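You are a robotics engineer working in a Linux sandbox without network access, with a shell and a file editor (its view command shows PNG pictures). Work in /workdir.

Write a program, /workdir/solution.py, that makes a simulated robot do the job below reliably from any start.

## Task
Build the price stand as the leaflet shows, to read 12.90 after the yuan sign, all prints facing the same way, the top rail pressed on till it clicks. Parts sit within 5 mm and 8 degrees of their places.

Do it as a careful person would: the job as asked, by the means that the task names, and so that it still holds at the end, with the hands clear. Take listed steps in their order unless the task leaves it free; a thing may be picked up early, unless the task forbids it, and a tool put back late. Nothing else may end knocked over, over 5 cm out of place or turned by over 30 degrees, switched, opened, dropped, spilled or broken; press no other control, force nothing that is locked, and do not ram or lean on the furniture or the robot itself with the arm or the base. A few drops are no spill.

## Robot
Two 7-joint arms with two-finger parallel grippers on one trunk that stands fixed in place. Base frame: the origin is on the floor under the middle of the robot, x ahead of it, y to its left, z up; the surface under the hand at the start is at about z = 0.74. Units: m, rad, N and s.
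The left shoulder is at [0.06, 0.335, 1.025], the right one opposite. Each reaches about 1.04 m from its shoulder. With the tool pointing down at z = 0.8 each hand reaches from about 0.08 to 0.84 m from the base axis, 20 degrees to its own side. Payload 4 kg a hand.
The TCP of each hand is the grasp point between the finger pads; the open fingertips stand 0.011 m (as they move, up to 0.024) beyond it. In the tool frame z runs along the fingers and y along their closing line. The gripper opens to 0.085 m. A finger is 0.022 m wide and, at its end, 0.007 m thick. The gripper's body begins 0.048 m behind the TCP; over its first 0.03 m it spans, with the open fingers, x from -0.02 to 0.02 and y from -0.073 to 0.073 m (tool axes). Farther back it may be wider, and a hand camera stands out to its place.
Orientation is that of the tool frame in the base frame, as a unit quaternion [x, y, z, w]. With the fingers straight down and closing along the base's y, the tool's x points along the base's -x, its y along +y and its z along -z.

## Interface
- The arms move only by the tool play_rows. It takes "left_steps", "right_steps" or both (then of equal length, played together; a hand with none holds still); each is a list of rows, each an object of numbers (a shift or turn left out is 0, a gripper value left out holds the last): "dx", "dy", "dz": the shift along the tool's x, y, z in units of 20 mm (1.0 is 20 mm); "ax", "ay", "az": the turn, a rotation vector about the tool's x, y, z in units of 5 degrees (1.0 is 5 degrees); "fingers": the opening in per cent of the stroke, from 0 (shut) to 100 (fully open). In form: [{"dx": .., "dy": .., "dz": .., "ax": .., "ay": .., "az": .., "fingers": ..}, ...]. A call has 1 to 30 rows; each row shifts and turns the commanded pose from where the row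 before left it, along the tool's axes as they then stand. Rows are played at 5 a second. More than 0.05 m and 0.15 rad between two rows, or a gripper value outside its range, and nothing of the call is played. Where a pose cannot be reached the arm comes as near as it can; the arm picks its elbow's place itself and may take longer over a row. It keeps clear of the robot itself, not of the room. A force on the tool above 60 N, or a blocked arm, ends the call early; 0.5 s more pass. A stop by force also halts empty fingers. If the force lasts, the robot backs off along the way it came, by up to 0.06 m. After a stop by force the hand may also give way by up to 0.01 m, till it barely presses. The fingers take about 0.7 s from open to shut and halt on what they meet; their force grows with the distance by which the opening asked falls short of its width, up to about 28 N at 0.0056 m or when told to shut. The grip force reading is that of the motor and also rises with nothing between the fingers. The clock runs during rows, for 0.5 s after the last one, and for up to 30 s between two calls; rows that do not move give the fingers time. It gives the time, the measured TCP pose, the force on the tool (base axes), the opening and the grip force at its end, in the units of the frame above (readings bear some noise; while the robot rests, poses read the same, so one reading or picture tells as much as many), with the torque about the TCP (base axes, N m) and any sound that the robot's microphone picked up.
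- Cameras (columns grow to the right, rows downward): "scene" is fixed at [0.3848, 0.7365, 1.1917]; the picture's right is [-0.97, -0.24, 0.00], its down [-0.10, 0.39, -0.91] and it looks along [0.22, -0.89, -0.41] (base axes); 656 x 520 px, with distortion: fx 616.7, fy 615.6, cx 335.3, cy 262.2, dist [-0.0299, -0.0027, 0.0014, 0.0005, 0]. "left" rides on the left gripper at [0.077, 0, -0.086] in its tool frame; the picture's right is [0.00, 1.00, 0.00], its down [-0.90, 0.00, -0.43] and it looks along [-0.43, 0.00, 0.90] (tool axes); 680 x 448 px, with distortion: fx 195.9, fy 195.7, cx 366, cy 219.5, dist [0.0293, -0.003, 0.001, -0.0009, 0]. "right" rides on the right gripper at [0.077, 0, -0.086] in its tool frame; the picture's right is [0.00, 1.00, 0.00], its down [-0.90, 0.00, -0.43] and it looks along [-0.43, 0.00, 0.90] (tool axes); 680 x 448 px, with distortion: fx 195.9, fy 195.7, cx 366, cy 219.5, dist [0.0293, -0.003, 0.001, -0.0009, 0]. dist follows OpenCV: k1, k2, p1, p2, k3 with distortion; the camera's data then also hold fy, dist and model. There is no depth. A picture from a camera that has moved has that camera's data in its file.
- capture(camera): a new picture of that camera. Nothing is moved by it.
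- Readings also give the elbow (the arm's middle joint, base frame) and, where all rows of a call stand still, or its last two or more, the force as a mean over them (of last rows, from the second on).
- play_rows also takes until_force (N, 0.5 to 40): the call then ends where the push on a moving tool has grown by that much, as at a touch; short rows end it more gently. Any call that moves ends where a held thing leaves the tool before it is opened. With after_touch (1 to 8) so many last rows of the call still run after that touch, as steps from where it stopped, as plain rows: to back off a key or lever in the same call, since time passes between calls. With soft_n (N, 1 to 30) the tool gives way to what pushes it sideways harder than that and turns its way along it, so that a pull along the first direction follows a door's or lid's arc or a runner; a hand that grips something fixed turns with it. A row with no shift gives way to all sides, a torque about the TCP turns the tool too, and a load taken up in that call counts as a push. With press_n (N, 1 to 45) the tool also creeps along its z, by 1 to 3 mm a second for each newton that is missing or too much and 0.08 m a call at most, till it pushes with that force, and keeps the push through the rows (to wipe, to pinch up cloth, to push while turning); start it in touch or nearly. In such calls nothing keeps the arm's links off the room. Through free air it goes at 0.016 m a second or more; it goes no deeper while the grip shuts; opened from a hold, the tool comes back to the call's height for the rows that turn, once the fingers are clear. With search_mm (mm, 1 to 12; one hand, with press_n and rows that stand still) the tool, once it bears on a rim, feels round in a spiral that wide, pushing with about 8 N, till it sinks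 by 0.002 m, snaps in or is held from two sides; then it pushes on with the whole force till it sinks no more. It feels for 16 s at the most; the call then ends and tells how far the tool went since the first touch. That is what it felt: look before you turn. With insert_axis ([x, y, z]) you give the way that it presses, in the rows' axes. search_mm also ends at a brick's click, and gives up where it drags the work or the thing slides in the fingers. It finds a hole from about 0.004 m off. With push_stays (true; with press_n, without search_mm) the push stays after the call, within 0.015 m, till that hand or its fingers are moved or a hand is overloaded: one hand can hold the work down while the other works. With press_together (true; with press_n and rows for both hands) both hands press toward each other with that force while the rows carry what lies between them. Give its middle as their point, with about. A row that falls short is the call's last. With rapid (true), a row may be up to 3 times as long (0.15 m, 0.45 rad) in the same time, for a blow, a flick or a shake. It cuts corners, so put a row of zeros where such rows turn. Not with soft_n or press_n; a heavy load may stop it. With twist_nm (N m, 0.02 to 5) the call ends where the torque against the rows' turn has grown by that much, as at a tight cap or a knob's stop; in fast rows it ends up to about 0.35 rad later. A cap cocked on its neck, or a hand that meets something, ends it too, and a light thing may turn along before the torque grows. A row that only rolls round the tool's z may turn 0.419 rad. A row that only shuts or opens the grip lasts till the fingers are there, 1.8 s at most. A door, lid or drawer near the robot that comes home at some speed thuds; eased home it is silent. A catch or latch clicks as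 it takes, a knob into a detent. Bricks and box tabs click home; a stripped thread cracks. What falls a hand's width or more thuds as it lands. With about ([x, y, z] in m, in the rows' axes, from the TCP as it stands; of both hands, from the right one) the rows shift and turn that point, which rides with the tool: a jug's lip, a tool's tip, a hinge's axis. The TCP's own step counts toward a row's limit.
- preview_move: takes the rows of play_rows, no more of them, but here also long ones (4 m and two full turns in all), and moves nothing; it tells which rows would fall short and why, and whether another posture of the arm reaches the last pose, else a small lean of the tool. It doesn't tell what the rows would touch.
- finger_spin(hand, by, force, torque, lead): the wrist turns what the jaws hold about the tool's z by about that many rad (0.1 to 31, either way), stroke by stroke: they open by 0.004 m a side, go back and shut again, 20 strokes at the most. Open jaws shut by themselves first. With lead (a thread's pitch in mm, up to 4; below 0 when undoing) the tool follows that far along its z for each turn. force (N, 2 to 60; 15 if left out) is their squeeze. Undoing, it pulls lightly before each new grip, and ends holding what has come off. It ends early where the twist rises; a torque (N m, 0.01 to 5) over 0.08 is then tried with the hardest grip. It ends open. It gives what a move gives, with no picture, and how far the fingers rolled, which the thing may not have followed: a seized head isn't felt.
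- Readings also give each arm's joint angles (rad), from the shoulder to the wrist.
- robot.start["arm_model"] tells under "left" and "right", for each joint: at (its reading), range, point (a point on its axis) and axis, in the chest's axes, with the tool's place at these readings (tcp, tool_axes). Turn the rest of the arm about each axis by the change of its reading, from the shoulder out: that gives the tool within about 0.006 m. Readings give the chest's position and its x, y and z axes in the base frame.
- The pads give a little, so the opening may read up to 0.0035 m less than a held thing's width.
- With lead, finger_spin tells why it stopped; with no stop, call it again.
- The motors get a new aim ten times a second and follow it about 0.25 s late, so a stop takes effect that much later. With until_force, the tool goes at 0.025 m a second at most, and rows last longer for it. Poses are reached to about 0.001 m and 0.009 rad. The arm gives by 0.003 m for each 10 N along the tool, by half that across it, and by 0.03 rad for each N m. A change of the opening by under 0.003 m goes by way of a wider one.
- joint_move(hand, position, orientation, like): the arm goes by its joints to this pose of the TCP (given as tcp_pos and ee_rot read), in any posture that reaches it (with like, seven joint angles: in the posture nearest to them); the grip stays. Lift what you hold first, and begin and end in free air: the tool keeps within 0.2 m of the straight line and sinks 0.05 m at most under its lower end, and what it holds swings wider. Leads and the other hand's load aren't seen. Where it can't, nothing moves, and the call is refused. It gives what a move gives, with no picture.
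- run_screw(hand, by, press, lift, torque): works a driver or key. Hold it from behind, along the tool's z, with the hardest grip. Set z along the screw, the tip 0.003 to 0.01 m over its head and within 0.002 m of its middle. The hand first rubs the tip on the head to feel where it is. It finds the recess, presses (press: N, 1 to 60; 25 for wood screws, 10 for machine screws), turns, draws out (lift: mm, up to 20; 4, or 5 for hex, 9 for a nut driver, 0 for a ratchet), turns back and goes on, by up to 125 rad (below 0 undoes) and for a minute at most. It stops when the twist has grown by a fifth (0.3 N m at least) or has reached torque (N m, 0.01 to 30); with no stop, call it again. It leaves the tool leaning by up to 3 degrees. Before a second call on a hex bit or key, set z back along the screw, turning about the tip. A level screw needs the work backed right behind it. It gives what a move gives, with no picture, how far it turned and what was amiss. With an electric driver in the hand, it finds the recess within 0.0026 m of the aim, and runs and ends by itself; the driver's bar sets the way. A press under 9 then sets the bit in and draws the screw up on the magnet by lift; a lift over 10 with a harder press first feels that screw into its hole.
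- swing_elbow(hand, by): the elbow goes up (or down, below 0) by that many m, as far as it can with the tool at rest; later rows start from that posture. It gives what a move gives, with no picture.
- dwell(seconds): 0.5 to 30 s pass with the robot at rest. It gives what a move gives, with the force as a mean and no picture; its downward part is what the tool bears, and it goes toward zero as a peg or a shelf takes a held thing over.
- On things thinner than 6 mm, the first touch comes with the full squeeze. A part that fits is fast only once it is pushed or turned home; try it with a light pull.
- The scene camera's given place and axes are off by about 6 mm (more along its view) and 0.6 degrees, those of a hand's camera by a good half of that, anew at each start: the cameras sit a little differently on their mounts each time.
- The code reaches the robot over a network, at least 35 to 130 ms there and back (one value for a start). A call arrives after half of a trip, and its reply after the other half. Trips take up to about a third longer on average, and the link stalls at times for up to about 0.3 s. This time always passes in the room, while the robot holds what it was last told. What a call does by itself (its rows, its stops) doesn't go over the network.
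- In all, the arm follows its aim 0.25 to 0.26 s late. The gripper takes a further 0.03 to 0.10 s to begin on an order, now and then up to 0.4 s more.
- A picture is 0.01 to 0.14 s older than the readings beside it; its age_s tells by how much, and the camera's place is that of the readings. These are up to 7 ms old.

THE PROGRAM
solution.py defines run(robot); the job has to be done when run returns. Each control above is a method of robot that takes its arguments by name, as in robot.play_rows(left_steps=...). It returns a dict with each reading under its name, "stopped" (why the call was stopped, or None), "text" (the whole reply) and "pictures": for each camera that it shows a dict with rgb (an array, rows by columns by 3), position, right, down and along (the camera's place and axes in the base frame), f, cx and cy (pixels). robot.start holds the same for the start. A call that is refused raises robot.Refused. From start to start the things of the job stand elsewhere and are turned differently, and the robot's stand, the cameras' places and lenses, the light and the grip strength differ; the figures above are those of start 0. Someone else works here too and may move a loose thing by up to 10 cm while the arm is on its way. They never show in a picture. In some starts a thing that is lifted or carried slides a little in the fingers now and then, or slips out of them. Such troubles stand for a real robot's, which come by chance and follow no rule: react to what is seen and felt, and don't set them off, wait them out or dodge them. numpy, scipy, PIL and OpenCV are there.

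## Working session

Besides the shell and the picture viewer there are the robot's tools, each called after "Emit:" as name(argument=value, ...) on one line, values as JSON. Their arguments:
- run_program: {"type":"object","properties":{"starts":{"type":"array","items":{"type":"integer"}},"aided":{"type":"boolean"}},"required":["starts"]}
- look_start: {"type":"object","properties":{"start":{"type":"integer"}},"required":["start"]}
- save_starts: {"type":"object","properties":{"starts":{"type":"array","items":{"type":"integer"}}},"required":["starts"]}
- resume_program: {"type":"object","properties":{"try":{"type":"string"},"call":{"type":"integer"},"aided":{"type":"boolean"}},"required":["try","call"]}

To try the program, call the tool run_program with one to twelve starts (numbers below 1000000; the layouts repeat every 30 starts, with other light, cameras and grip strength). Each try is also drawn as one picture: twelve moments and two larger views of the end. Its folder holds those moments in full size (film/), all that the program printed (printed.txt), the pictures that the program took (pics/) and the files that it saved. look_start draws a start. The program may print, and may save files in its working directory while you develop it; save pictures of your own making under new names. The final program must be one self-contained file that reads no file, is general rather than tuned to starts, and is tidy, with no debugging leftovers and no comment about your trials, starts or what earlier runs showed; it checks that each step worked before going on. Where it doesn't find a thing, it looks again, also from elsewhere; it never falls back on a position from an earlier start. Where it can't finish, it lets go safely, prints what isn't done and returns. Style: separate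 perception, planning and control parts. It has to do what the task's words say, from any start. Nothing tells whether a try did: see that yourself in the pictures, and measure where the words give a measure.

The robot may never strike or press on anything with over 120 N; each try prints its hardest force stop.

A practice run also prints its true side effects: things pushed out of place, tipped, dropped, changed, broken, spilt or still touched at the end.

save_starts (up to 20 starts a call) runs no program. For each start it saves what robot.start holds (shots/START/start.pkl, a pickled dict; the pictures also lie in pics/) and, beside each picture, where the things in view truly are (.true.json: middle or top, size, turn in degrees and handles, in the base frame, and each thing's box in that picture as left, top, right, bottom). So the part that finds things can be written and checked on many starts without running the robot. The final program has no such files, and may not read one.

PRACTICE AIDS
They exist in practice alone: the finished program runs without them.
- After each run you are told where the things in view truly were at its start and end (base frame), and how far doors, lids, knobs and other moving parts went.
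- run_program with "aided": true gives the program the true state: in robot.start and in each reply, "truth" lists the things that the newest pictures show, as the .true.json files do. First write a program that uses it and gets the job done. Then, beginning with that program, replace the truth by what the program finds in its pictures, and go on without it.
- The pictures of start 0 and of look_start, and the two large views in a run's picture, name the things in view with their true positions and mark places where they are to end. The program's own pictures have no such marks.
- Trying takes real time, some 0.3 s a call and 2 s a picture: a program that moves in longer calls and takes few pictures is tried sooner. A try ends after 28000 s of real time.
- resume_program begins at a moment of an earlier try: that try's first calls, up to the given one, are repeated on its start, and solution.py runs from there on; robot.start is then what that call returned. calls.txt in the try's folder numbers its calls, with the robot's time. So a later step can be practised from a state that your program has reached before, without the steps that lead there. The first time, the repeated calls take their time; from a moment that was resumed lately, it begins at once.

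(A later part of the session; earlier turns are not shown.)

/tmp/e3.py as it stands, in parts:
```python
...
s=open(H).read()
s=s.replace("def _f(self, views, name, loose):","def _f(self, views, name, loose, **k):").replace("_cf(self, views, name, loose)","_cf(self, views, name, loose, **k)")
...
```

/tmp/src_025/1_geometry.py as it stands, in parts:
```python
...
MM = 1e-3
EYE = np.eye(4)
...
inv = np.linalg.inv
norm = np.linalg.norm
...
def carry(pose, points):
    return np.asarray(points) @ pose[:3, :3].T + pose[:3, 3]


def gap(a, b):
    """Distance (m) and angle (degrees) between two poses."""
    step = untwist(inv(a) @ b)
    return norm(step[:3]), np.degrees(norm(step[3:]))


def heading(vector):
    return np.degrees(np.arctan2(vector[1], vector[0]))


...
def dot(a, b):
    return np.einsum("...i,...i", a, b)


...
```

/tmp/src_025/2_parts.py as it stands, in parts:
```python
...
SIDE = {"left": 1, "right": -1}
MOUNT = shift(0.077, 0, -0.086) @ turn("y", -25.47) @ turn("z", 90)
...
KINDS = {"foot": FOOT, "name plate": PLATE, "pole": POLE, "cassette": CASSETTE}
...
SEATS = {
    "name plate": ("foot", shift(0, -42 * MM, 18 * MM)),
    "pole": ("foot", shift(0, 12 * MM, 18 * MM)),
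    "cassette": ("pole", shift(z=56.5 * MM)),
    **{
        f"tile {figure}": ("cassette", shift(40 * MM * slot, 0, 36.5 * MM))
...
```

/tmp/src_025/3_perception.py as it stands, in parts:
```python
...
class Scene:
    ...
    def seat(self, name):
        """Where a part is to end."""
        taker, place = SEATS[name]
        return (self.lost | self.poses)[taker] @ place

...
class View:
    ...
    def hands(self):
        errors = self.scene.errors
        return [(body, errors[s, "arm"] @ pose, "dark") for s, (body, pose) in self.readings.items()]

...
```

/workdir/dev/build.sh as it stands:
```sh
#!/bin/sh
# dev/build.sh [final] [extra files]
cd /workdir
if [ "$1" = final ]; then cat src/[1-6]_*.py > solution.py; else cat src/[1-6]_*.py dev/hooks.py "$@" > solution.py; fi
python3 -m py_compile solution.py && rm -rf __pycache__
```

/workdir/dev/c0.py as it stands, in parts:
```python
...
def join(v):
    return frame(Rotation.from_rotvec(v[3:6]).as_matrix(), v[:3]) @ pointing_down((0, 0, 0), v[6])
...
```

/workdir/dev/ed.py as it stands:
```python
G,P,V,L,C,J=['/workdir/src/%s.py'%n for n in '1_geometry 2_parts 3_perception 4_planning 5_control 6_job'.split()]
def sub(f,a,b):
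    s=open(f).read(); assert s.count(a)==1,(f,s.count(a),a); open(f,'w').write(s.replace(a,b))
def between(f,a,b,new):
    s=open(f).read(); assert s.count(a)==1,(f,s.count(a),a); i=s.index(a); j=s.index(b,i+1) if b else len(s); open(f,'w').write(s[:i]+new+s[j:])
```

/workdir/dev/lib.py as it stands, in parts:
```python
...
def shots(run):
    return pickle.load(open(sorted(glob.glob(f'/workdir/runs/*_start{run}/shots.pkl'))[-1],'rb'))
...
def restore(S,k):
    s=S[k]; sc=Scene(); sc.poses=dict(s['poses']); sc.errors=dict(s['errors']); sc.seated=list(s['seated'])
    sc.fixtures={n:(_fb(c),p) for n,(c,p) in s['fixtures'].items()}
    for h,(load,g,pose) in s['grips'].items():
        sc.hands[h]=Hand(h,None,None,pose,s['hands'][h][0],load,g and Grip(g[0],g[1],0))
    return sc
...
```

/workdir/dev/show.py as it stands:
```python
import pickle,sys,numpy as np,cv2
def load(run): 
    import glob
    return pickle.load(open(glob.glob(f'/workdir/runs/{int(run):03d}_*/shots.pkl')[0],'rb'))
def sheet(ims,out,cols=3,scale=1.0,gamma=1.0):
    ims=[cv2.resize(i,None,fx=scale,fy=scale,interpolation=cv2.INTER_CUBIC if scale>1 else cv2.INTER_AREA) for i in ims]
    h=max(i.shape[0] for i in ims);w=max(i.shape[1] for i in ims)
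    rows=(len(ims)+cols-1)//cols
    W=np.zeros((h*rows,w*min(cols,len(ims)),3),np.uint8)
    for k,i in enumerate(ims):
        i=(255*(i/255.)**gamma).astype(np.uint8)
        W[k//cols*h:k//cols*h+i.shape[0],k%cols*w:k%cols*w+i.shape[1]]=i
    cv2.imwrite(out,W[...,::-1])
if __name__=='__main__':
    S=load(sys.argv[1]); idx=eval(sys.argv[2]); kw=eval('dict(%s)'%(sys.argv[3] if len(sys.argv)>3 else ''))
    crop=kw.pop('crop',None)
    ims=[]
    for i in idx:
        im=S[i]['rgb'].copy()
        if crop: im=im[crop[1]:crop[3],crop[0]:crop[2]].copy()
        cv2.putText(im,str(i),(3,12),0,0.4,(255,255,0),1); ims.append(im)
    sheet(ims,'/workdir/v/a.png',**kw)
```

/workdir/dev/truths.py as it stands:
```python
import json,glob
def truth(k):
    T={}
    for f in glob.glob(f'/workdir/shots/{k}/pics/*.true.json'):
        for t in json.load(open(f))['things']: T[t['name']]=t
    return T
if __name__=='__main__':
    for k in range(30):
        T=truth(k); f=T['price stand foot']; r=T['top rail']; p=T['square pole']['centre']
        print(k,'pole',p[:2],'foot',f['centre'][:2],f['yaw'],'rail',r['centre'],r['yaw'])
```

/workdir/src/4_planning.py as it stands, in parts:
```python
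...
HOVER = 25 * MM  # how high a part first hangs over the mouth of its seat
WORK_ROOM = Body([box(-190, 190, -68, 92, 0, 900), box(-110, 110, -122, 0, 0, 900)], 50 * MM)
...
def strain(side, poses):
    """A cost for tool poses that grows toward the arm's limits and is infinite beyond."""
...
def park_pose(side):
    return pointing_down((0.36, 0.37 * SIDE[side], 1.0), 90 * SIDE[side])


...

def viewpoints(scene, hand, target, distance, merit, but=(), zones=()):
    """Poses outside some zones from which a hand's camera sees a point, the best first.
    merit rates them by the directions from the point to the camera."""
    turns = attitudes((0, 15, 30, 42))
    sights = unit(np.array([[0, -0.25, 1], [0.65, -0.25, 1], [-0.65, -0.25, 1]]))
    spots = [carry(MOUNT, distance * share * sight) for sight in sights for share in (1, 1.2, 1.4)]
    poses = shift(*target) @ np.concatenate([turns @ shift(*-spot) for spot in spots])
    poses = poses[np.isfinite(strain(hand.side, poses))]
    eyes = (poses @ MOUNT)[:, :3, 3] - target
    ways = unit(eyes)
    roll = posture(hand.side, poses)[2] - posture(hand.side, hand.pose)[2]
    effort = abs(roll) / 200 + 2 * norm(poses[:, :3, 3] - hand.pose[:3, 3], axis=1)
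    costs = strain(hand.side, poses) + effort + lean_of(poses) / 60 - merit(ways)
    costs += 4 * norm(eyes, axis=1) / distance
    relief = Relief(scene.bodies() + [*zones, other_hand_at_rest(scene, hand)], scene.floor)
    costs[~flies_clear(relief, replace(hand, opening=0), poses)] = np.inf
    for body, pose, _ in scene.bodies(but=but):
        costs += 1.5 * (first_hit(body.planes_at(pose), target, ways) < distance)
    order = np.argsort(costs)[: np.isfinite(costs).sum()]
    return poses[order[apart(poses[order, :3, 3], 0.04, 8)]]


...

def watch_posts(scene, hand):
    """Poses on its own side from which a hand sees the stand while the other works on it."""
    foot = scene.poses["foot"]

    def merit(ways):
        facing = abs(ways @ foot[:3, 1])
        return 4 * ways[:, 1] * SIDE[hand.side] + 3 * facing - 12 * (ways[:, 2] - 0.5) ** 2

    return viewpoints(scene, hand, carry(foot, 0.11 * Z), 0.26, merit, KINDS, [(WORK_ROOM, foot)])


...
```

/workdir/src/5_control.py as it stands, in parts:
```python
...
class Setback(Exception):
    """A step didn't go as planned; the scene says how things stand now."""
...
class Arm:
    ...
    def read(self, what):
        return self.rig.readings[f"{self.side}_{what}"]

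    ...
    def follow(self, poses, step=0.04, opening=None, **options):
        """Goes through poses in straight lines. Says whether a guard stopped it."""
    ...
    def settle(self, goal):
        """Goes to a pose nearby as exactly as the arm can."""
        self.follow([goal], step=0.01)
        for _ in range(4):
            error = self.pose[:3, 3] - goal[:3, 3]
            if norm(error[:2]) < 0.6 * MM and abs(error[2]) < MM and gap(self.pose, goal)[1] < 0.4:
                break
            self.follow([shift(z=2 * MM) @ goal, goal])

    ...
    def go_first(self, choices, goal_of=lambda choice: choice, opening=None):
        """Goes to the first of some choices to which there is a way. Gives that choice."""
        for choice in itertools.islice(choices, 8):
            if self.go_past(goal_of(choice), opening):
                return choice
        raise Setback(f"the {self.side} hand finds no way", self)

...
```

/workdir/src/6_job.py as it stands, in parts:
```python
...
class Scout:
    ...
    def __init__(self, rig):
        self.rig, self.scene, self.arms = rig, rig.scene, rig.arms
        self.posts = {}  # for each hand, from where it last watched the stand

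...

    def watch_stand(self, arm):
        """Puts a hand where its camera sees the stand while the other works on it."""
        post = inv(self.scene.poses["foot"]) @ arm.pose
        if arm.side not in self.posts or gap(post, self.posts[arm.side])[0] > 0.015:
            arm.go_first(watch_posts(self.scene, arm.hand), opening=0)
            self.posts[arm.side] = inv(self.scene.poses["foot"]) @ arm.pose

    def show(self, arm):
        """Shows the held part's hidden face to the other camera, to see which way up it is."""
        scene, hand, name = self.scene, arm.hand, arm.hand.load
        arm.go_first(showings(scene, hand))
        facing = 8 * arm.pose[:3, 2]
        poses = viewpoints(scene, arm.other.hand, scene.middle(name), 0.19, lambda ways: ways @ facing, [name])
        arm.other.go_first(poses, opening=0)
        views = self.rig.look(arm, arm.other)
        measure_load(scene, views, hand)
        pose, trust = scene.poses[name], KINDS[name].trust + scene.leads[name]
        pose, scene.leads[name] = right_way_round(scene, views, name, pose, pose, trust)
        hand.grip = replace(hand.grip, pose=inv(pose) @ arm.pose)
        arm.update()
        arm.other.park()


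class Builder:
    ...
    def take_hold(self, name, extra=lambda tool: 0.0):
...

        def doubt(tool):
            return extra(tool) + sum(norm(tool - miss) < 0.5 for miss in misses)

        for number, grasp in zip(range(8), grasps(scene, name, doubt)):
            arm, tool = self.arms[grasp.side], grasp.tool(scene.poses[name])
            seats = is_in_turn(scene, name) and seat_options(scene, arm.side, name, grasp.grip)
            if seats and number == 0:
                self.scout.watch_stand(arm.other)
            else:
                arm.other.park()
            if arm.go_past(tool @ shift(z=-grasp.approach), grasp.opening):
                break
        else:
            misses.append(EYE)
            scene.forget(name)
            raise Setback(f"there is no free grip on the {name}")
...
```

View /workdir/v/a.png

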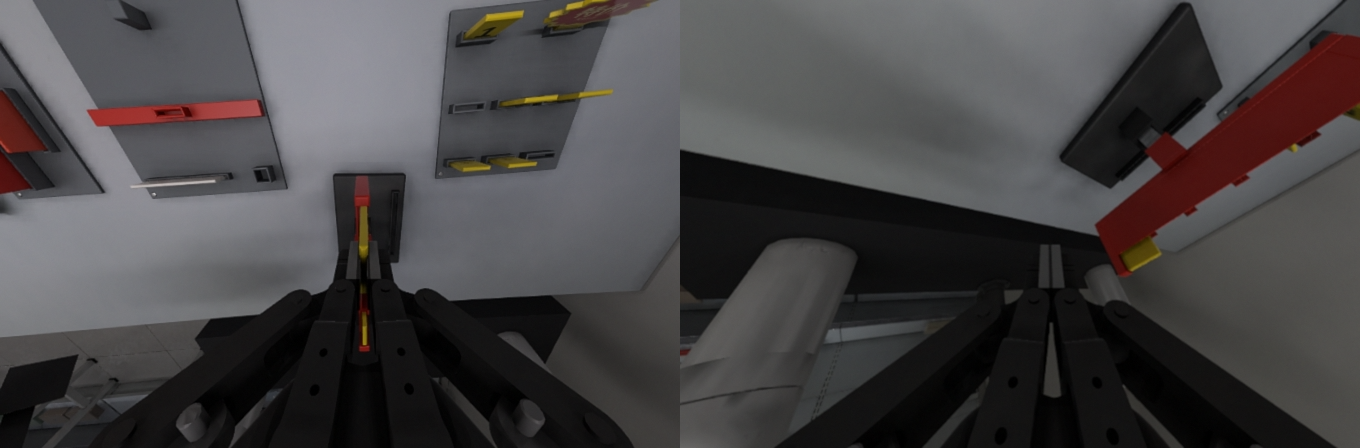

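```bash
cd /workdir && sed -n 1,175p src/4_planning.py; grep -n "^def carry" -A12 src/1_geometry.py; grep -n "^def inv" -A8 src/1_geometry.py; grep -n "^SEATS" -A22 src/2_parts.py
```

```text
# ======================================================================================
# Planning
#
# Chooses grips, viewpoints, routes and free places from the scene alone; moves nothing.
# ======================================================================================

SHOULDER = np.array([0.06, 0.335, 1.025])
UPPER_ARM, FOREARM, WRIST_TO_TCP = 0.4208, 0.3143, 0.3095
APPROACH = 40 * MM  # from how far back a hand comes in to a grip
HOVER = 25 * MM  # how high a part first hangs over the mouth of its seat
WORK_ROOM = Body([box(-190, 190, -68, 92, 0, 900), box(-110, 110, -122, 0, 0, 900)], 50 * MM)


def elbow_and_wrist(side, poses):
    """Their places, seen from the shoulder, for tool poses with the elbow at its highest."""
    wrist = poses[..., :3, 3] - WRIST_TO_TCP * poses[..., :3, 2] - SHOULDER * [1, SIDE[side], 1]
    distance, ahead = norm(wrist, axis=-1, keepdims=True), unit(wrist)
    along = np.minimum((UPPER_ARM**2 - FOREARM**2 + distance**2) / (2 * distance), UPPER_ARM)
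    upward = unit(Z - ahead * ahead[..., 2:])
    return along * ahead + np.sqrt(UPPER_ARM**2 - along**2) * upward, wrist


def posture(side, poses):
    """For tool poses with the elbow up: the wrist's distance, its bend and its roll."""
    elbow, wrist = elbow_and_wrist(side, poses)
    forearm, hinge = unit(wrist - elbow), unit(np.cross(Z, wrist))
    axis = np.cross(forearm, poses[..., :3, 2])
    bend = np.arctan2(norm(axis, axis=-1), dot(forearm, poses[..., :3, 2]))
    bend = np.where(dot(unit(axis), hinge) > -0.2, bend, -bend)
    roll = np.arctan2(-SIDE[side] * dot(axis, poses[..., :3, 0]), -dot(axis, poses[..., :3, 1]))
    return norm(wrist, axis=-1), np.degrees(bend), np.degrees(roll)


def strain(side, poses):
    """A cost for tool poses that grows toward the arm's limits and is infinite beyond."""
    poses = np.asarray(poses)
    distance, bend, roll = posture(side, poses)
    wrist = elbow_and_wrist(side, poses)[1]
    shares = np.array(
        [
            (distance - 0.68) / 0.047,
            (0.36 - distance) / 0.06,
            (bend - 100) / 13,
            (45 - bend) / 20,
            (abs(roll) - 125) / 35,
            (0.24 - wrist[..., 0]) / 0.08,
            (-0.04 - wrist[..., 1]) / 0.1 * (side == "right"),
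        ]
    ).clip(0)
    return np.where(shares.max(0) > 1, np.inf, (shares**2).sum(0))


def coordinates(poses):
    """Tool poses as place, lean from straight down (2 numbers) and yaw."""
    z = poses[..., :3, 2]
    lean = unit(np.cross(-Z, z)) * np.arccos(np.clip(-z[..., 2:], -1, 1))
    upright = Rotation.from_rotvec(-lean).as_matrix() @ poses[..., :3, :3]
    yaw = np.arctan2(-upright[..., 1, :1], -upright[..., 0, :1])
    return np.concatenate([poses[..., :3, 3], lean[..., :2], yaw], -1)


def poses_at(values):
    """The inverse of coordinates, for rows of them."""
    lean = Rotation.from_rotvec(np.pad(values[:, 3:5], [(0, 0), (0, 1)]))
    turns = lean * Rotation.from_rotvec(values[:, 5:] * Z) * Rotation.from_rotvec(np.pi * Y)
    poses = np.tile(EYE, (len(values), 1, 1))
    poses[:, :3, :3], poses[:, :3, 3] = turns.as_matrix(), values[:, :3]
    return poses


def attitudes(leans):
    """Tool poses at the origin, with these leans toward all sides and with all yaws."""
    rounds = range(0, 360, 30)
    rows = [
        (0, 0, 0, *lean * compass(way)[:2], yaw)
        for lean in leans
        for way in (rounds if lean else [0])
        for yaw in rounds
    ]
    return poses_at(np.radians(rows))


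def lean_of(pose):
    return np.degrees(np.arccos(np.clip(-pose[..., 2, 2], -1, 1)))


def other_side(side):
    return "right" if side == "left" else "left"


def hand_bodies(hand, pose):
    """The bodies that move with a hand, were it at this pose."""
    bodies = [(hand_body(hand.opening), pose)]
    return bodies + [(KINDS[hand.load].body, pose @ inv(hand.grip.pose))] if hand.load else bodies


def room(bodies, others):
    """The least gap between two lists of bodies with their poses."""
    return min((clearance(*a[:2], *b[:2]) for a in bodies for b in others), default=0.04)


def are_apart(bodies, others, least):
    """Whether two lists of bodies with their poses leave at least some gap."""
    enough = max(least, 0) + MM
    return all(clearance(*a[:2], *b[:2], enough) > least for a in bodies for b in others)


def apart_from_other_hand(scene, hand, poses):
    other = scene.hands[other_side(hand.side)]
    bodies = hand_bodies(other, other.pose)
    least = min(0.025, room(hand_bodies(hand, hand.pose), bodies) - 3 * MM)
    return all(are_apart(hand_bodies(hand, pose), bodies, least) for pose in poses)


def lowest(relief, hand, poses):
    """The heights below which a hand's TCP may not go at these poses."""
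    heights = np.zeros(len(poses))
    for (body, pose), margin in zip(hand_bodies(hand, EYE), (12 * MM, HOVER)):
        points = carry(pose, spread(body.points, 450))
        offsets = points @ poses[:, :3, :3].transpose(0, 2, 1)
        needed = relief.under(offsets + poses[:, None, :3, 3]) - offsets[..., 2]
        heights = np.maximum(heights, needed.max(1) + margin)
    return heights


def flies_clear(relief, hand, poses):
    """For each pose, whether a hand is there well above all that stands under it."""
    return lowest(relief, hand, poses) + 0.01 < poses[:, 2, 3]


def arch(heights):
    """The lowest concave line over a row of heights."""
    corners = [0]
    while corners[-1] < len(heights) - 1:
        rest = heights[corners[-1] + 1 :] - heights[corners[-1]]
        corners.append(corners[-1] + 1 + (rest / np.arange(1, len(rest) + 1)).argmax())
    return np.interp(np.arange(len(heights)), corners, heights[corners])


def tracks(start, goal):
    """Ways between two coordinates: straight or bowed toward the robot, turning either way
    round, early, late or all along."""
    middle = (start[:3] + goal[:3]) / 2
    bows = [middle, middle - 0.12 * X, start[:3] - 0.15 * X, goal[:3] - 0.15 * X]
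    swing = (goal[5] - start[5] + np.pi) % (2 * np.pi) - np.pi
    for bow, yaw in itertools.product(bows, (swing, swing - np.copysign(2 * np.pi, swing))):
        change = np.r_[goal[3:5] - start[3:5], yaw]
        length = 2 * max(norm(bow - start[:3]), norm(goal[:3] - bow))
        angle = norm(change[:2]) + abs(yaw)
        for begin, end in ((0, 1), (0, 0.6), (0.4, 1)):
            count = int(max(length / 0.018, angle / 0.068 / (end - begin))) + 2
            t = np.linspace(0, 1, count)[:, None]
            places = (1 - t) ** 2 * start[:3] + 2 * t * (1 - t) * bow + t**2 * goal[:3]
            yield np.c_[places, start[3:] + change * np.clip((t - begin) / (end - begin), 0, 1)]


def forearm_points(places):
    return np.linspace(places[Chain.ELBOW], places[Chain.WRIST], 5)


def arm_can_follow(scene, hand, poses):
    """Whether the joints stay in their ranges, and the arm off the wall and the other arm."""
    other = scene.hands[other_side(hand.side)]
    theirs = forearm_points(other.chain.forward(other.angles)[1])
    wall, bench = scene.fixtures.get("wall", (None, None))
    wall_y = carry(bench, wall.high)[1] if wall else -SHOULDER[1] - 0.24
    low, high = hand.chain.limits
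    least = None
    for angles, places in hand.chain.trace(hand.angles, poses):
        mine = forearm_points(places)
        margins = np.r_[
            np.minimum(angles - low, high - angles) - 0.05,
            angles[Chain.ELBOW] - 0.2,
            mine[[0, -1], 1] - wall_y - [0.12, 0.09],
            mine[-1, 0] - 0.19,
56:def carry(pose, points):
57-    return np.asarray(points) @ pose[:3, :3].T + pose[:3, 3]
58-
59-
60-def gap(a, b):
61-    """Distance (m) and angle (degrees) between two poses."""
62-    step = untwist(inv(a) @ b)
63-    return norm(step[:3]), np.degrees(norm(step[3:]))
64-
65-
66-def heading(vector):
67-    return np.degrees(np.arctan2(vector[1], vector[0]))
68-
286:SEATS = {
287-    "name plate": ("foot", shift(0, -42 * MM, 18 * MM)),
288-    "pole": ("foot", shift(0, 12 * MM, 18 * MM)),
289-    "cassette": ("pole", shift(z=56.5 * MM)),
290-    **{
291-        f"tile {figure}": ("cassette", shift(40 * MM * slot, 0, 36.5 * MM))
292-        for slot, figure in enumerate(PRICE, -2)
293-    },
294-    "top rail": ("cassette", shift(z=91.5 * MM)),
295-    "star": ("top rail", shift(z=12 * MM)),
296-}
297-
298-CARDS = ("name plate", "star")  # they stand loosely in their seats, with nothing on them
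299-
300-# The holders in which parts stand on the racks, in the part's axes.
301-HOLDERS = {
302-    "name plate": Body([box(-64, 64, -6, 6, 0, 9)]),
303-    "pole": Body([box(-12, 12, -12, 12, 0, 26)]),
304-    "star": Body([box(-19, 19, -6, 6, 0, 13)]),
305-    **dict.fromkeys(TILES, Body([box(-22, 22, -6.5, 6.5, 0, 13)])),
306-}
307-
308-
```

```bash
cd /workdir && cp -r src /tmp/src_028 && python3 - <<'EOF'
exec(open('/workdir/dev/ed.py').read())
sub(L,'''def viewpoints(scene, hand, target, distance, merit, but=(), zones=()):
    """Poses outside some zones from which a hand's camera sees a point, the best first.
    merit rates them by the directions from the point to the camera."""
''','''def is_in_picture(poses, point):
    """For each tool pose, whether the hand's camera has a point in view, clear of the fingers."""
    cameras = poses @ MOUNT
    x, y, depth = np.einsum("ni,nij->jn", point - cameras[:, :3, 3], cameras[:, :3, :3])
    return (abs(x) < 1.45 * depth) & (-depth < y) & (y < 0.1 * depth + 0.6 * abs(x))


def viewpoints(scene, hand, target, distance, merit, but=(), zones=(), span=()):
    """Poses outside some zones from which a hand's camera sees a point, and if it can a span of
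    others, the best first. merit rates them by the directions from the point to the camera."""
''')
sub(L,'''    costs += 4 * norm(eyes, axis=1) / distance
''','''    costs += 4 * norm(eyes, axis=1) / distance - sum(is_in_picture(poses, p) for p in span)
''')
sub(L,'''    return viewpoints(scene, hand, carry(foot, 0.11 * Z), 0.26, merit, KINDS, [(WORK_ROOM, foot)])
''','''    target, span = carry(foot, 0.11 * Z), carry(foot, WORK_SPAN)
    return viewpoints(scene, hand, target, 0.26, merit, KINDS, [(WORK_ROOM, foot)], span)
''')
sub(L,'''900)], 50 * MM)
''','''900)], 50 * MM)
WORK_SPAN = np.array([[x, 0, z] for x, z in [(-95, 200), (95, 200), (-80, 170), (80, 170), (0, 260)]]) * MM
''')
EOF
cat > dev/t50.py <<'EOF'
exec(open('/workdir/dev/lib.py').read())
SP=WORK_SPAN
for d in sorted(glob.glob('/workdir/runs/025_*')+glob.glob('/workdir/runs/024_*')):
    S=pickle.load(open(d+'/shots.pkl','rb'))
    ks=[k for k,s in enumerate(S) if 'cassette' in s['seated']]
    if not ks: continue
    sc=restore(S,ks[0]); line=d[-3:]+' foot %s %.0f'%(sc.poses['foot'][:2,3].round(2),heading(sc.poses['foot'][:3,0]))
    for h in sc.hands.values(): h.load=None; h.pose=park_pose(h.side)
    for side in SIDE:
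        for span in (SP[:0],SP):
            WORK_SPAN=span
            p=watch_posts(sc,sc.hands[side])[:1]; foot=sc.poses['foot']
            eye=carry(inv(foot),(p[0]@MOUNT)[:3,3])
            line+=' | %s %s eye %s st %.1f'%(side[0],''.join(str(int(is_in_picture(p,q)[0])) for q in carry(foot,np.r_[SP,[[-.06,-.04,.04],[.06,-.04,.04]]])),(eye*100).round().astype(int),strain(side,p)[0])
    print(line)
EOF
OMP_NUM_THREADS=1 python3 dev/t50.py
```

```text
420 foot [ 0.44 -0.08] -85 | l 0111011 eye [-17  16  23] st 0.0 | l 1111111 eye [-29  15  27] st 0.0 | r 0011011 eye [ 9 20 25] st 0.0 | r 1011111 eye [14 17 24] st 0.0
422 foot [0.48 0.01] 85 | l 1111011 eye [ 27 -11  22] st 0.0 | l 1111111 eye [29 -9 19] st 0.0 | r 1111011 eye [-19 -19  28] st 0.0 | r 1111111 eye [-29 -15  27] st 0.0
423 foot [ 0.44 -0.02] -110 | l 1111011 eye [-25 -13  25] st 0.3 | l 1111111 eye [-29 -15  27] st 0.1 | r 0111011 eye [14 24 25] st 0.0 | r 1111111 eye [24 22 27] st 0.3
424 foot [0.44 0.02] -86 | l 1011011 eye [-6 22 23] st 0.0 | l 1111111 eye [-27  13  19] st 0.0 | r 0011011 eye [ 9 20 25] st 0.0 | r 1111111 eye [29 10 19] st 0.0
425 foot [ 0.47 -0.03] 97 | l 1111011 eye [ 19 -21  25] st 0.0 | l 1111111 eye [ 28 -16  27] st 0.0 | r 1111011 eye [-19 -22  22] st 0.0 | r 1111111 eye [-26  17  30] st 0.2
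426 foot [ 0.5  -0.03] 75 | l 1111111 eye [20 18 27] st 0.0 | l 1111111 eye [20 18 27] st 0.0 | r 1111011 eye [-15 -23  25] st 0.0 | r 1111011 eye [-15 -23  25] st 0.0
427 foot [0.48 0.03] 154 | l 0111011 eye [  0 -24  20] st 0.0 | l 1111111 eye [ 10 -28  22] st 0.0 | r 0111011 eye [-7 22 23] st 0.0 | r 1111111 eye [-10  31  27] st 0.0
428 foot [0.47 0.02] -73 | l 1011011 eye [-7 23 20] st 0.0 | l 1111111 eye [-25  20  27] st 0.0 | r 1111011 eye [ 25 -12  25] st 0.0 | r 1111111 eye [ 30 -14  27] st 0.0
429 foot [0.42 0.02] 144 | l 0111011 eye [  4 -24  20] st 0.0 | l 1111111 eye [ 15 -25  22] st 0.0 | r 0111011 eye [-17  16  23] st 0.0 | r 1111111 eye [-13  24  27] st 0.0
430 foot [0.46 0.03] -178 | l 0111011 eye [ -5 -23  23] st 0.0 | l 1111111 eye [  3 -27  27] st 0.0 | r 0111011 eye [-3 23 23] st 0.0 | r 1111111 eye [ 5 27 27] st 0.0
431 foot [ 0.49 -0.03] 76 | l 1111111 eye [20 17 27] st 0.0 | l 1111111 eye [20 17 27] st 0.0 | r 1111011 eye [-16 -23  25] st 0.0 | r 1111011 eye [-16 -23  25] st 0.0
432 foot [ 0.46 -0.08] 123 | l 1111011 eye [ 15 -25  22] st 0.0 | l 1111111 eye [ 17 -25  19] st 0.0 | r 0111011 eye [-18  15  23] st 0.1 | r 0111111 eye [-12  19  24] st 0.4
433 foot [0.44 0.02] -102 | l 1111011 eye [-26 -10  25] st 0.2 | l 1111111 eye [-31 -11  27] st 0.0 | r 1111011 eye [16 21 28] st 0.0 | r 1111111 eye [27 18 27] st 0.0
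434 foot [ 0.47 -0.02] -139 | l 0111011 eye [-13 -19  23] st 0.0 | l 1111111 eye [-22 -20  22] st 0.0 | r 0111011 eye [ 6 23 20] st 0.2 | r 0111111 eye [ 2 24 20] st 0.0
435 foot [ 0.48 -0.04] -22 | l 1011011 eye [-5 23 23] st 0.0 | l 1111111 eye [-15  26  19] st 0.3 | r 1011011 eye [  6 -23  23] st 0.0 | r 1111111 eye [  8 -32  27] st 0.4
436 foot [0.45 0.01] -3 | l 1011011 eye [ 3 23 23] st 0.0 | l 1111111 eye [-5 26 27] st 0.0 | r 1011011 eye [  6 -23  23] st 0.0 | r 1111111 eye [ -2 -27  27] st 0.0
437 foot [0.47 0.02] -42 | l 1011011 eye [-6 23 20] st 0.0 | l 1111111 eye [-11  31  27] st 0.0 | r 1011011 eye [ 13 -19  23] st 0.0 | r 1111111 eye [ 22 -20  22] st 0.0
438 foot [0.46 0.03] 162 | l 0111011 eye [  4 -25  18] st 0.0 | l 1111111 eye [ 13 -27  19] st 0.3 | r 0111011 eye [-4 23 23] st 0.1 | r 1111111 eye [-6 32 27] st 0.0
439 foot [ 0.44 -0.02] -114 | l 1111011 eye [-24 -15  25] st 0.3 | l 1111111 eye [-28 -17  27] st 0.1 | r 0111011 eye [ 6 23 23] st 0.0 | r 1111111 eye [15 25 22] st 0.2
```

```bash
cd /workdir && python3 - <<'EOF'
exec(open('/workdir/dev/ed.py').read())
t=open(L).read()
a=t.index('WORK_SPAN = '); b=t.index('\n',a)
open(L,'w').write(t[:a]+t[b+1:])
between(L,'def is_in_picture(','def viewpoints(','''def share_in_picture(poses, points):
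    """For tool poses, the share of some points that the hand's camera has in view."""
    cameras = (poses @ MOUNT)[..., None, :, :]
    offsets = np.reshape(points, (-1, 3)) - cameras[..., :3, 3]
    x, y, depth = (dot(offsets, cameras[..., :3, axis]) for axis in range(3))
    beside_fingers = y < 0.1 * depth + 0.6 * abs(x)
    return ((abs(x) < 1.5 * depth) & (-depth < y) & beside_fingers).sum(-1) / max(len(points), 1)


''')
sub(L,"- sum(is_in_picture(poses, p) for p in span)","- 4 * share_in_picture(poses, span)")
sub(L,'''def watch_posts(scene, hand):
    """Poses on its own side from which a hand sees the stand while the other works on it."""
''','''def seat_span(scene, name):
    """Points near both ends of a part, as it hangs over its seat and as it enters it."""
    body, depth = KINDS[name].body, KINDS[name].depth
    steps = itertools.product((-0.9, 0.9), (depth, depth + HOVER))
    return carry(scene.seat(name), [body.middle + [x * body.high[0], 0, z] for x, z in steps])


def watch_posts(scene, hand, name):
    """Poses on its own side from which a hand sees the stand while the other fits a part."""
''')
sub(L,"carry(foot, 0.11 * Z), carry(foot, WORK_SPAN)","carry(foot, 0.11 * Z), seat_span(scene, name)")
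between(J,"    def watch_stand(","    def show(",'''    def watch_seat(self, arm, name):
        """Puts a hand where its camera sees a part's seat while the other works on it."""
        scene, (post, watched) = self.scene, self.posts[arm.side]
        in_view = name == watched or share_in_picture(arm.pose, seat_span(scene, name)) == 1
        if not in_view or gap(arm.pose, scene.poses["foot"] @ post)[0] > 0.015:
            arm.go_first(watch_posts(scene, arm.hand, name), opening=0)
            self.posts[arm.side] = inv(scene.poses["foot"]) @ arm.pose, name

''')
t=open(J).read()
t=t.replace("self.scout.watch_stand(arm.other)","self.scout.watch_seat(arm.other, name)")
t=t.replace("self.posts = {}  # for each hand, from where it last watched the stand","self.posts = dict.fromkeys(SIDE, (EYE, None))  # from where a hand last watched which seat")
open(J,'w').write(t)
sub(C,'''        self.follow([goal], step=0.01)
        for _ in range(4):''','''        start = self.pose
        if self.follow([goal], step=0.01, until_force=8):
            self.follow([start], step=0.01)
            raise Setback(f"the {self.side} hand met something")
        for _ in range(4):''')
EOF
grep -n "watch_stand\|watch_posts" -r src dev/hooks.py dev/dry.py; grep -n "^def dot" -A3 src/1_geometry.py
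cat > dev/t50.py <<'EOF'
exec(open('/workdir/dev/lib.py').read())
for d in sorted(glob.glob('/workdir/runs/025_*')+glob.glob('/workdir/runs/024_*'))[::2]:
    S=pickle.load(open(d+'/shots.pkl','rb'))
    ks=[k for k,s in enumerate(S) if 'top rail' in s['seated']]
    if not ks: continue
    sc=restore(S,ks[0]); 
    for h in sc.hands.values(): h.load=None; h.pose=park_pose(h.side)
    for side in SIDE:
        line=d[-3:]+' %4.0f %s'%(heading(sc.poses['foot'][:3,0]),side[0]); p=None
        for n in SEATS:
            span=seat_span(sc,n)
            if p is None or share_in_picture(p,span)<1:
                p=watch_posts(sc,sc.hands[side],n)[0]; foot=sc.poses['foot']
                eye=carry(inv(foot),(p@MOUNT)[:3,3]); line+=' | %s %s %.2f'%(n,(eye*100).round().astype(int),share_in_picture(p,span))
        print(line)
EOF
OMP_NUM_THREADS=1 python3 dev/t50.py
```

```text
src/6_job.py:145:            arm.go_first(watch_posts(scene, arm.hand, name), opening=0)
src/4_planning.py:277:def watch_posts(scene, hand, name):
82:def dot(a, b):
83-    return np.einsum("...i,...i", a, b)
84-
85-
420  -85 l | name plate [-17  16  23] 1.00 | tile yuan [-15  24  25] 1.00 | tile 0 [-17  16  23] 1.00 | top rail [-14  26  22] 1.00 | star [-29  15  27] 1.00
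420  -85 r | name plate [ 9 20 25] 1.00 | tile yuan [14 17 24] 1.00 | tile 0 [18 23 22] 1.00 | star [17 21 27] 1.00
422   85 l | name plate [ 27 -11  22] 1.00 | star [29 -9 19] 1.00
422   85 r | name plate [-19 -19  28] 1.00 | star [-29 -15  27] 1.00
424  -86 l | name plate [-6 22 23] 1.00 | tile 9 [-18  15  22] 1.00 | top rail [-15  25  22] 1.00 | star [-29  14  27] 1.00
424  -86 r | name plate [ 9 20 25] 1.00 | tile yuan [27 11 22] 1.00 | star [28 10 19] 1.00
426   75 l | name plate [20 18 27] 1.00
426   75 r | name plate [-15 -23  25] 1.00 | tile 0 [-15 -22  28] 1.00 | star [-23 -19  22] 1.00
428  -73 l | name plate [-7 23 20] 1.00 | tile 0 [-14  19  23] 1.00 | top rail [-14  22  28] 1.00 | star [-25  20  27] 1.00
428  -73 r | name plate [ 25 -12  25] 1.00 | star [ 30 -13  27] 1.00
430 -178 l | name plate [ -5 -23  23] 1.00 | tile yuan [  2 -24  20] 1.00 | tile 0 [ -5 -23  23] 1.00 | top rail [  3 -27  27] 1.00
430 -178 r | name plate [-3 23 23] 1.00 | cassette [-3 25 18] 1.00 | tile yuan [-2 23 23] 1.00 | tile 9 [-3 23 23] 1.00 | top rail [-5 32 27] 1.00 | star [-2 29 22] 1.00
432  123 l | name plate [ 15 -25  22] 1.00 | star [ 17 -25  19] 1.00
432  123 r | name plate [-18  15  23] 1.00 | tile yuan [-21  18  25] 1.00 | star [-14  23  27] 1.00
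434 -139 l | name plate [-13 -19  22] 1.00 | cassette [-15 -23  25] 1.00 | tile yuan [-13 -22  18] 1.00 | tile 9 [-13 -19  22] 1.00 | top rail [-22 -17  25] 1.00 | star [-22 -20  22] 1.00
434 -139 r | name plate [ 6 23 21] 1.00 | tile yuan [13 19 23] 1.00 | tile 9 [ 6 23 21] 1.00 | top rail [ 7 28 22] 1.00 | star [ 9 25 27] 1.00
436   -4 l | name plate [ 3 23 23] 1.00 | cassette [ 3 25 18] 1.00 | tile 9 [ 3 28 25] 1.00 | tile 0 [-4 24 20] 1.00 | top rail [ 4 32 28] 1.00 | star [ 1 29 22] 1.00
436   -4 r | name plate [  6 -23  23] 1.00 | tile 9 [  7 -27  25] 1.00 | tile 0 [ -1 -24  20] 1.00 | top rail [ -2 -27  27] 1.00
438  162 l | name plate [  4 -25  18] 1.00 | tile yuan [  4 -23  23] 1.00 | tile 9 [  4 -25  18] 1.00 | top rail [  4 -25  18] 0.75 | star [  6 -29  22] 1.00
438  162 r | name plate [-4 23 23] 1.00 | cassette [-11  20  23] 1.00 | tile yuan [-14  24  25] 1.00 | top rail [-6 32 27] 1.00
```

```bash
cd /workdir && sh dev/build.sh && (OMP_NUM_THREADS=1 timeout 500 python3 dev/dry.py 0 2 7 2>&1 | tail -20); cat dev/sum2.sh
```

```text
0 True clock 326 cpu 21 elbow-wall 0.23 foot:r28/15 cassette:l3/0 top rail:l20/0
2 True clock 357 cpu 21 elbow-wall 0.13 top rail:l20/0 foot:l28/0 cassette:l50/15 tile 1:r5/20 top rail:l20/0
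7 True clock 322 cpu 20 elbow-wall 0.22 foot:r28/0 cassette:l50/15 tile 1:r5/20 top rail:l20/0
#!/bin/sh
sh /workdir/dev/sum.sh $1 $2 | sed -E 's/SETBACK/!/g; s/(^| |;) ?[0-9]+\.[0-9] /\1/g; s/find_again [a-z 0-9]*;/FA;/g; s/study [a-z 0-9]*;/st;/g; s/the fingers/tf/g; s/name plate/plate/g; s/(left|right) \[.heard: thud.\];//g; s/! the [a-z 0-9]* left tf;/!fell;/g; s/\/workdir\/runs\///; s/\[.stopped in row [0-9]+ \([a-z ]*\)://g; s/; +/;/g; s/ as they should//g' | cut -c1-${3:-1500}
```

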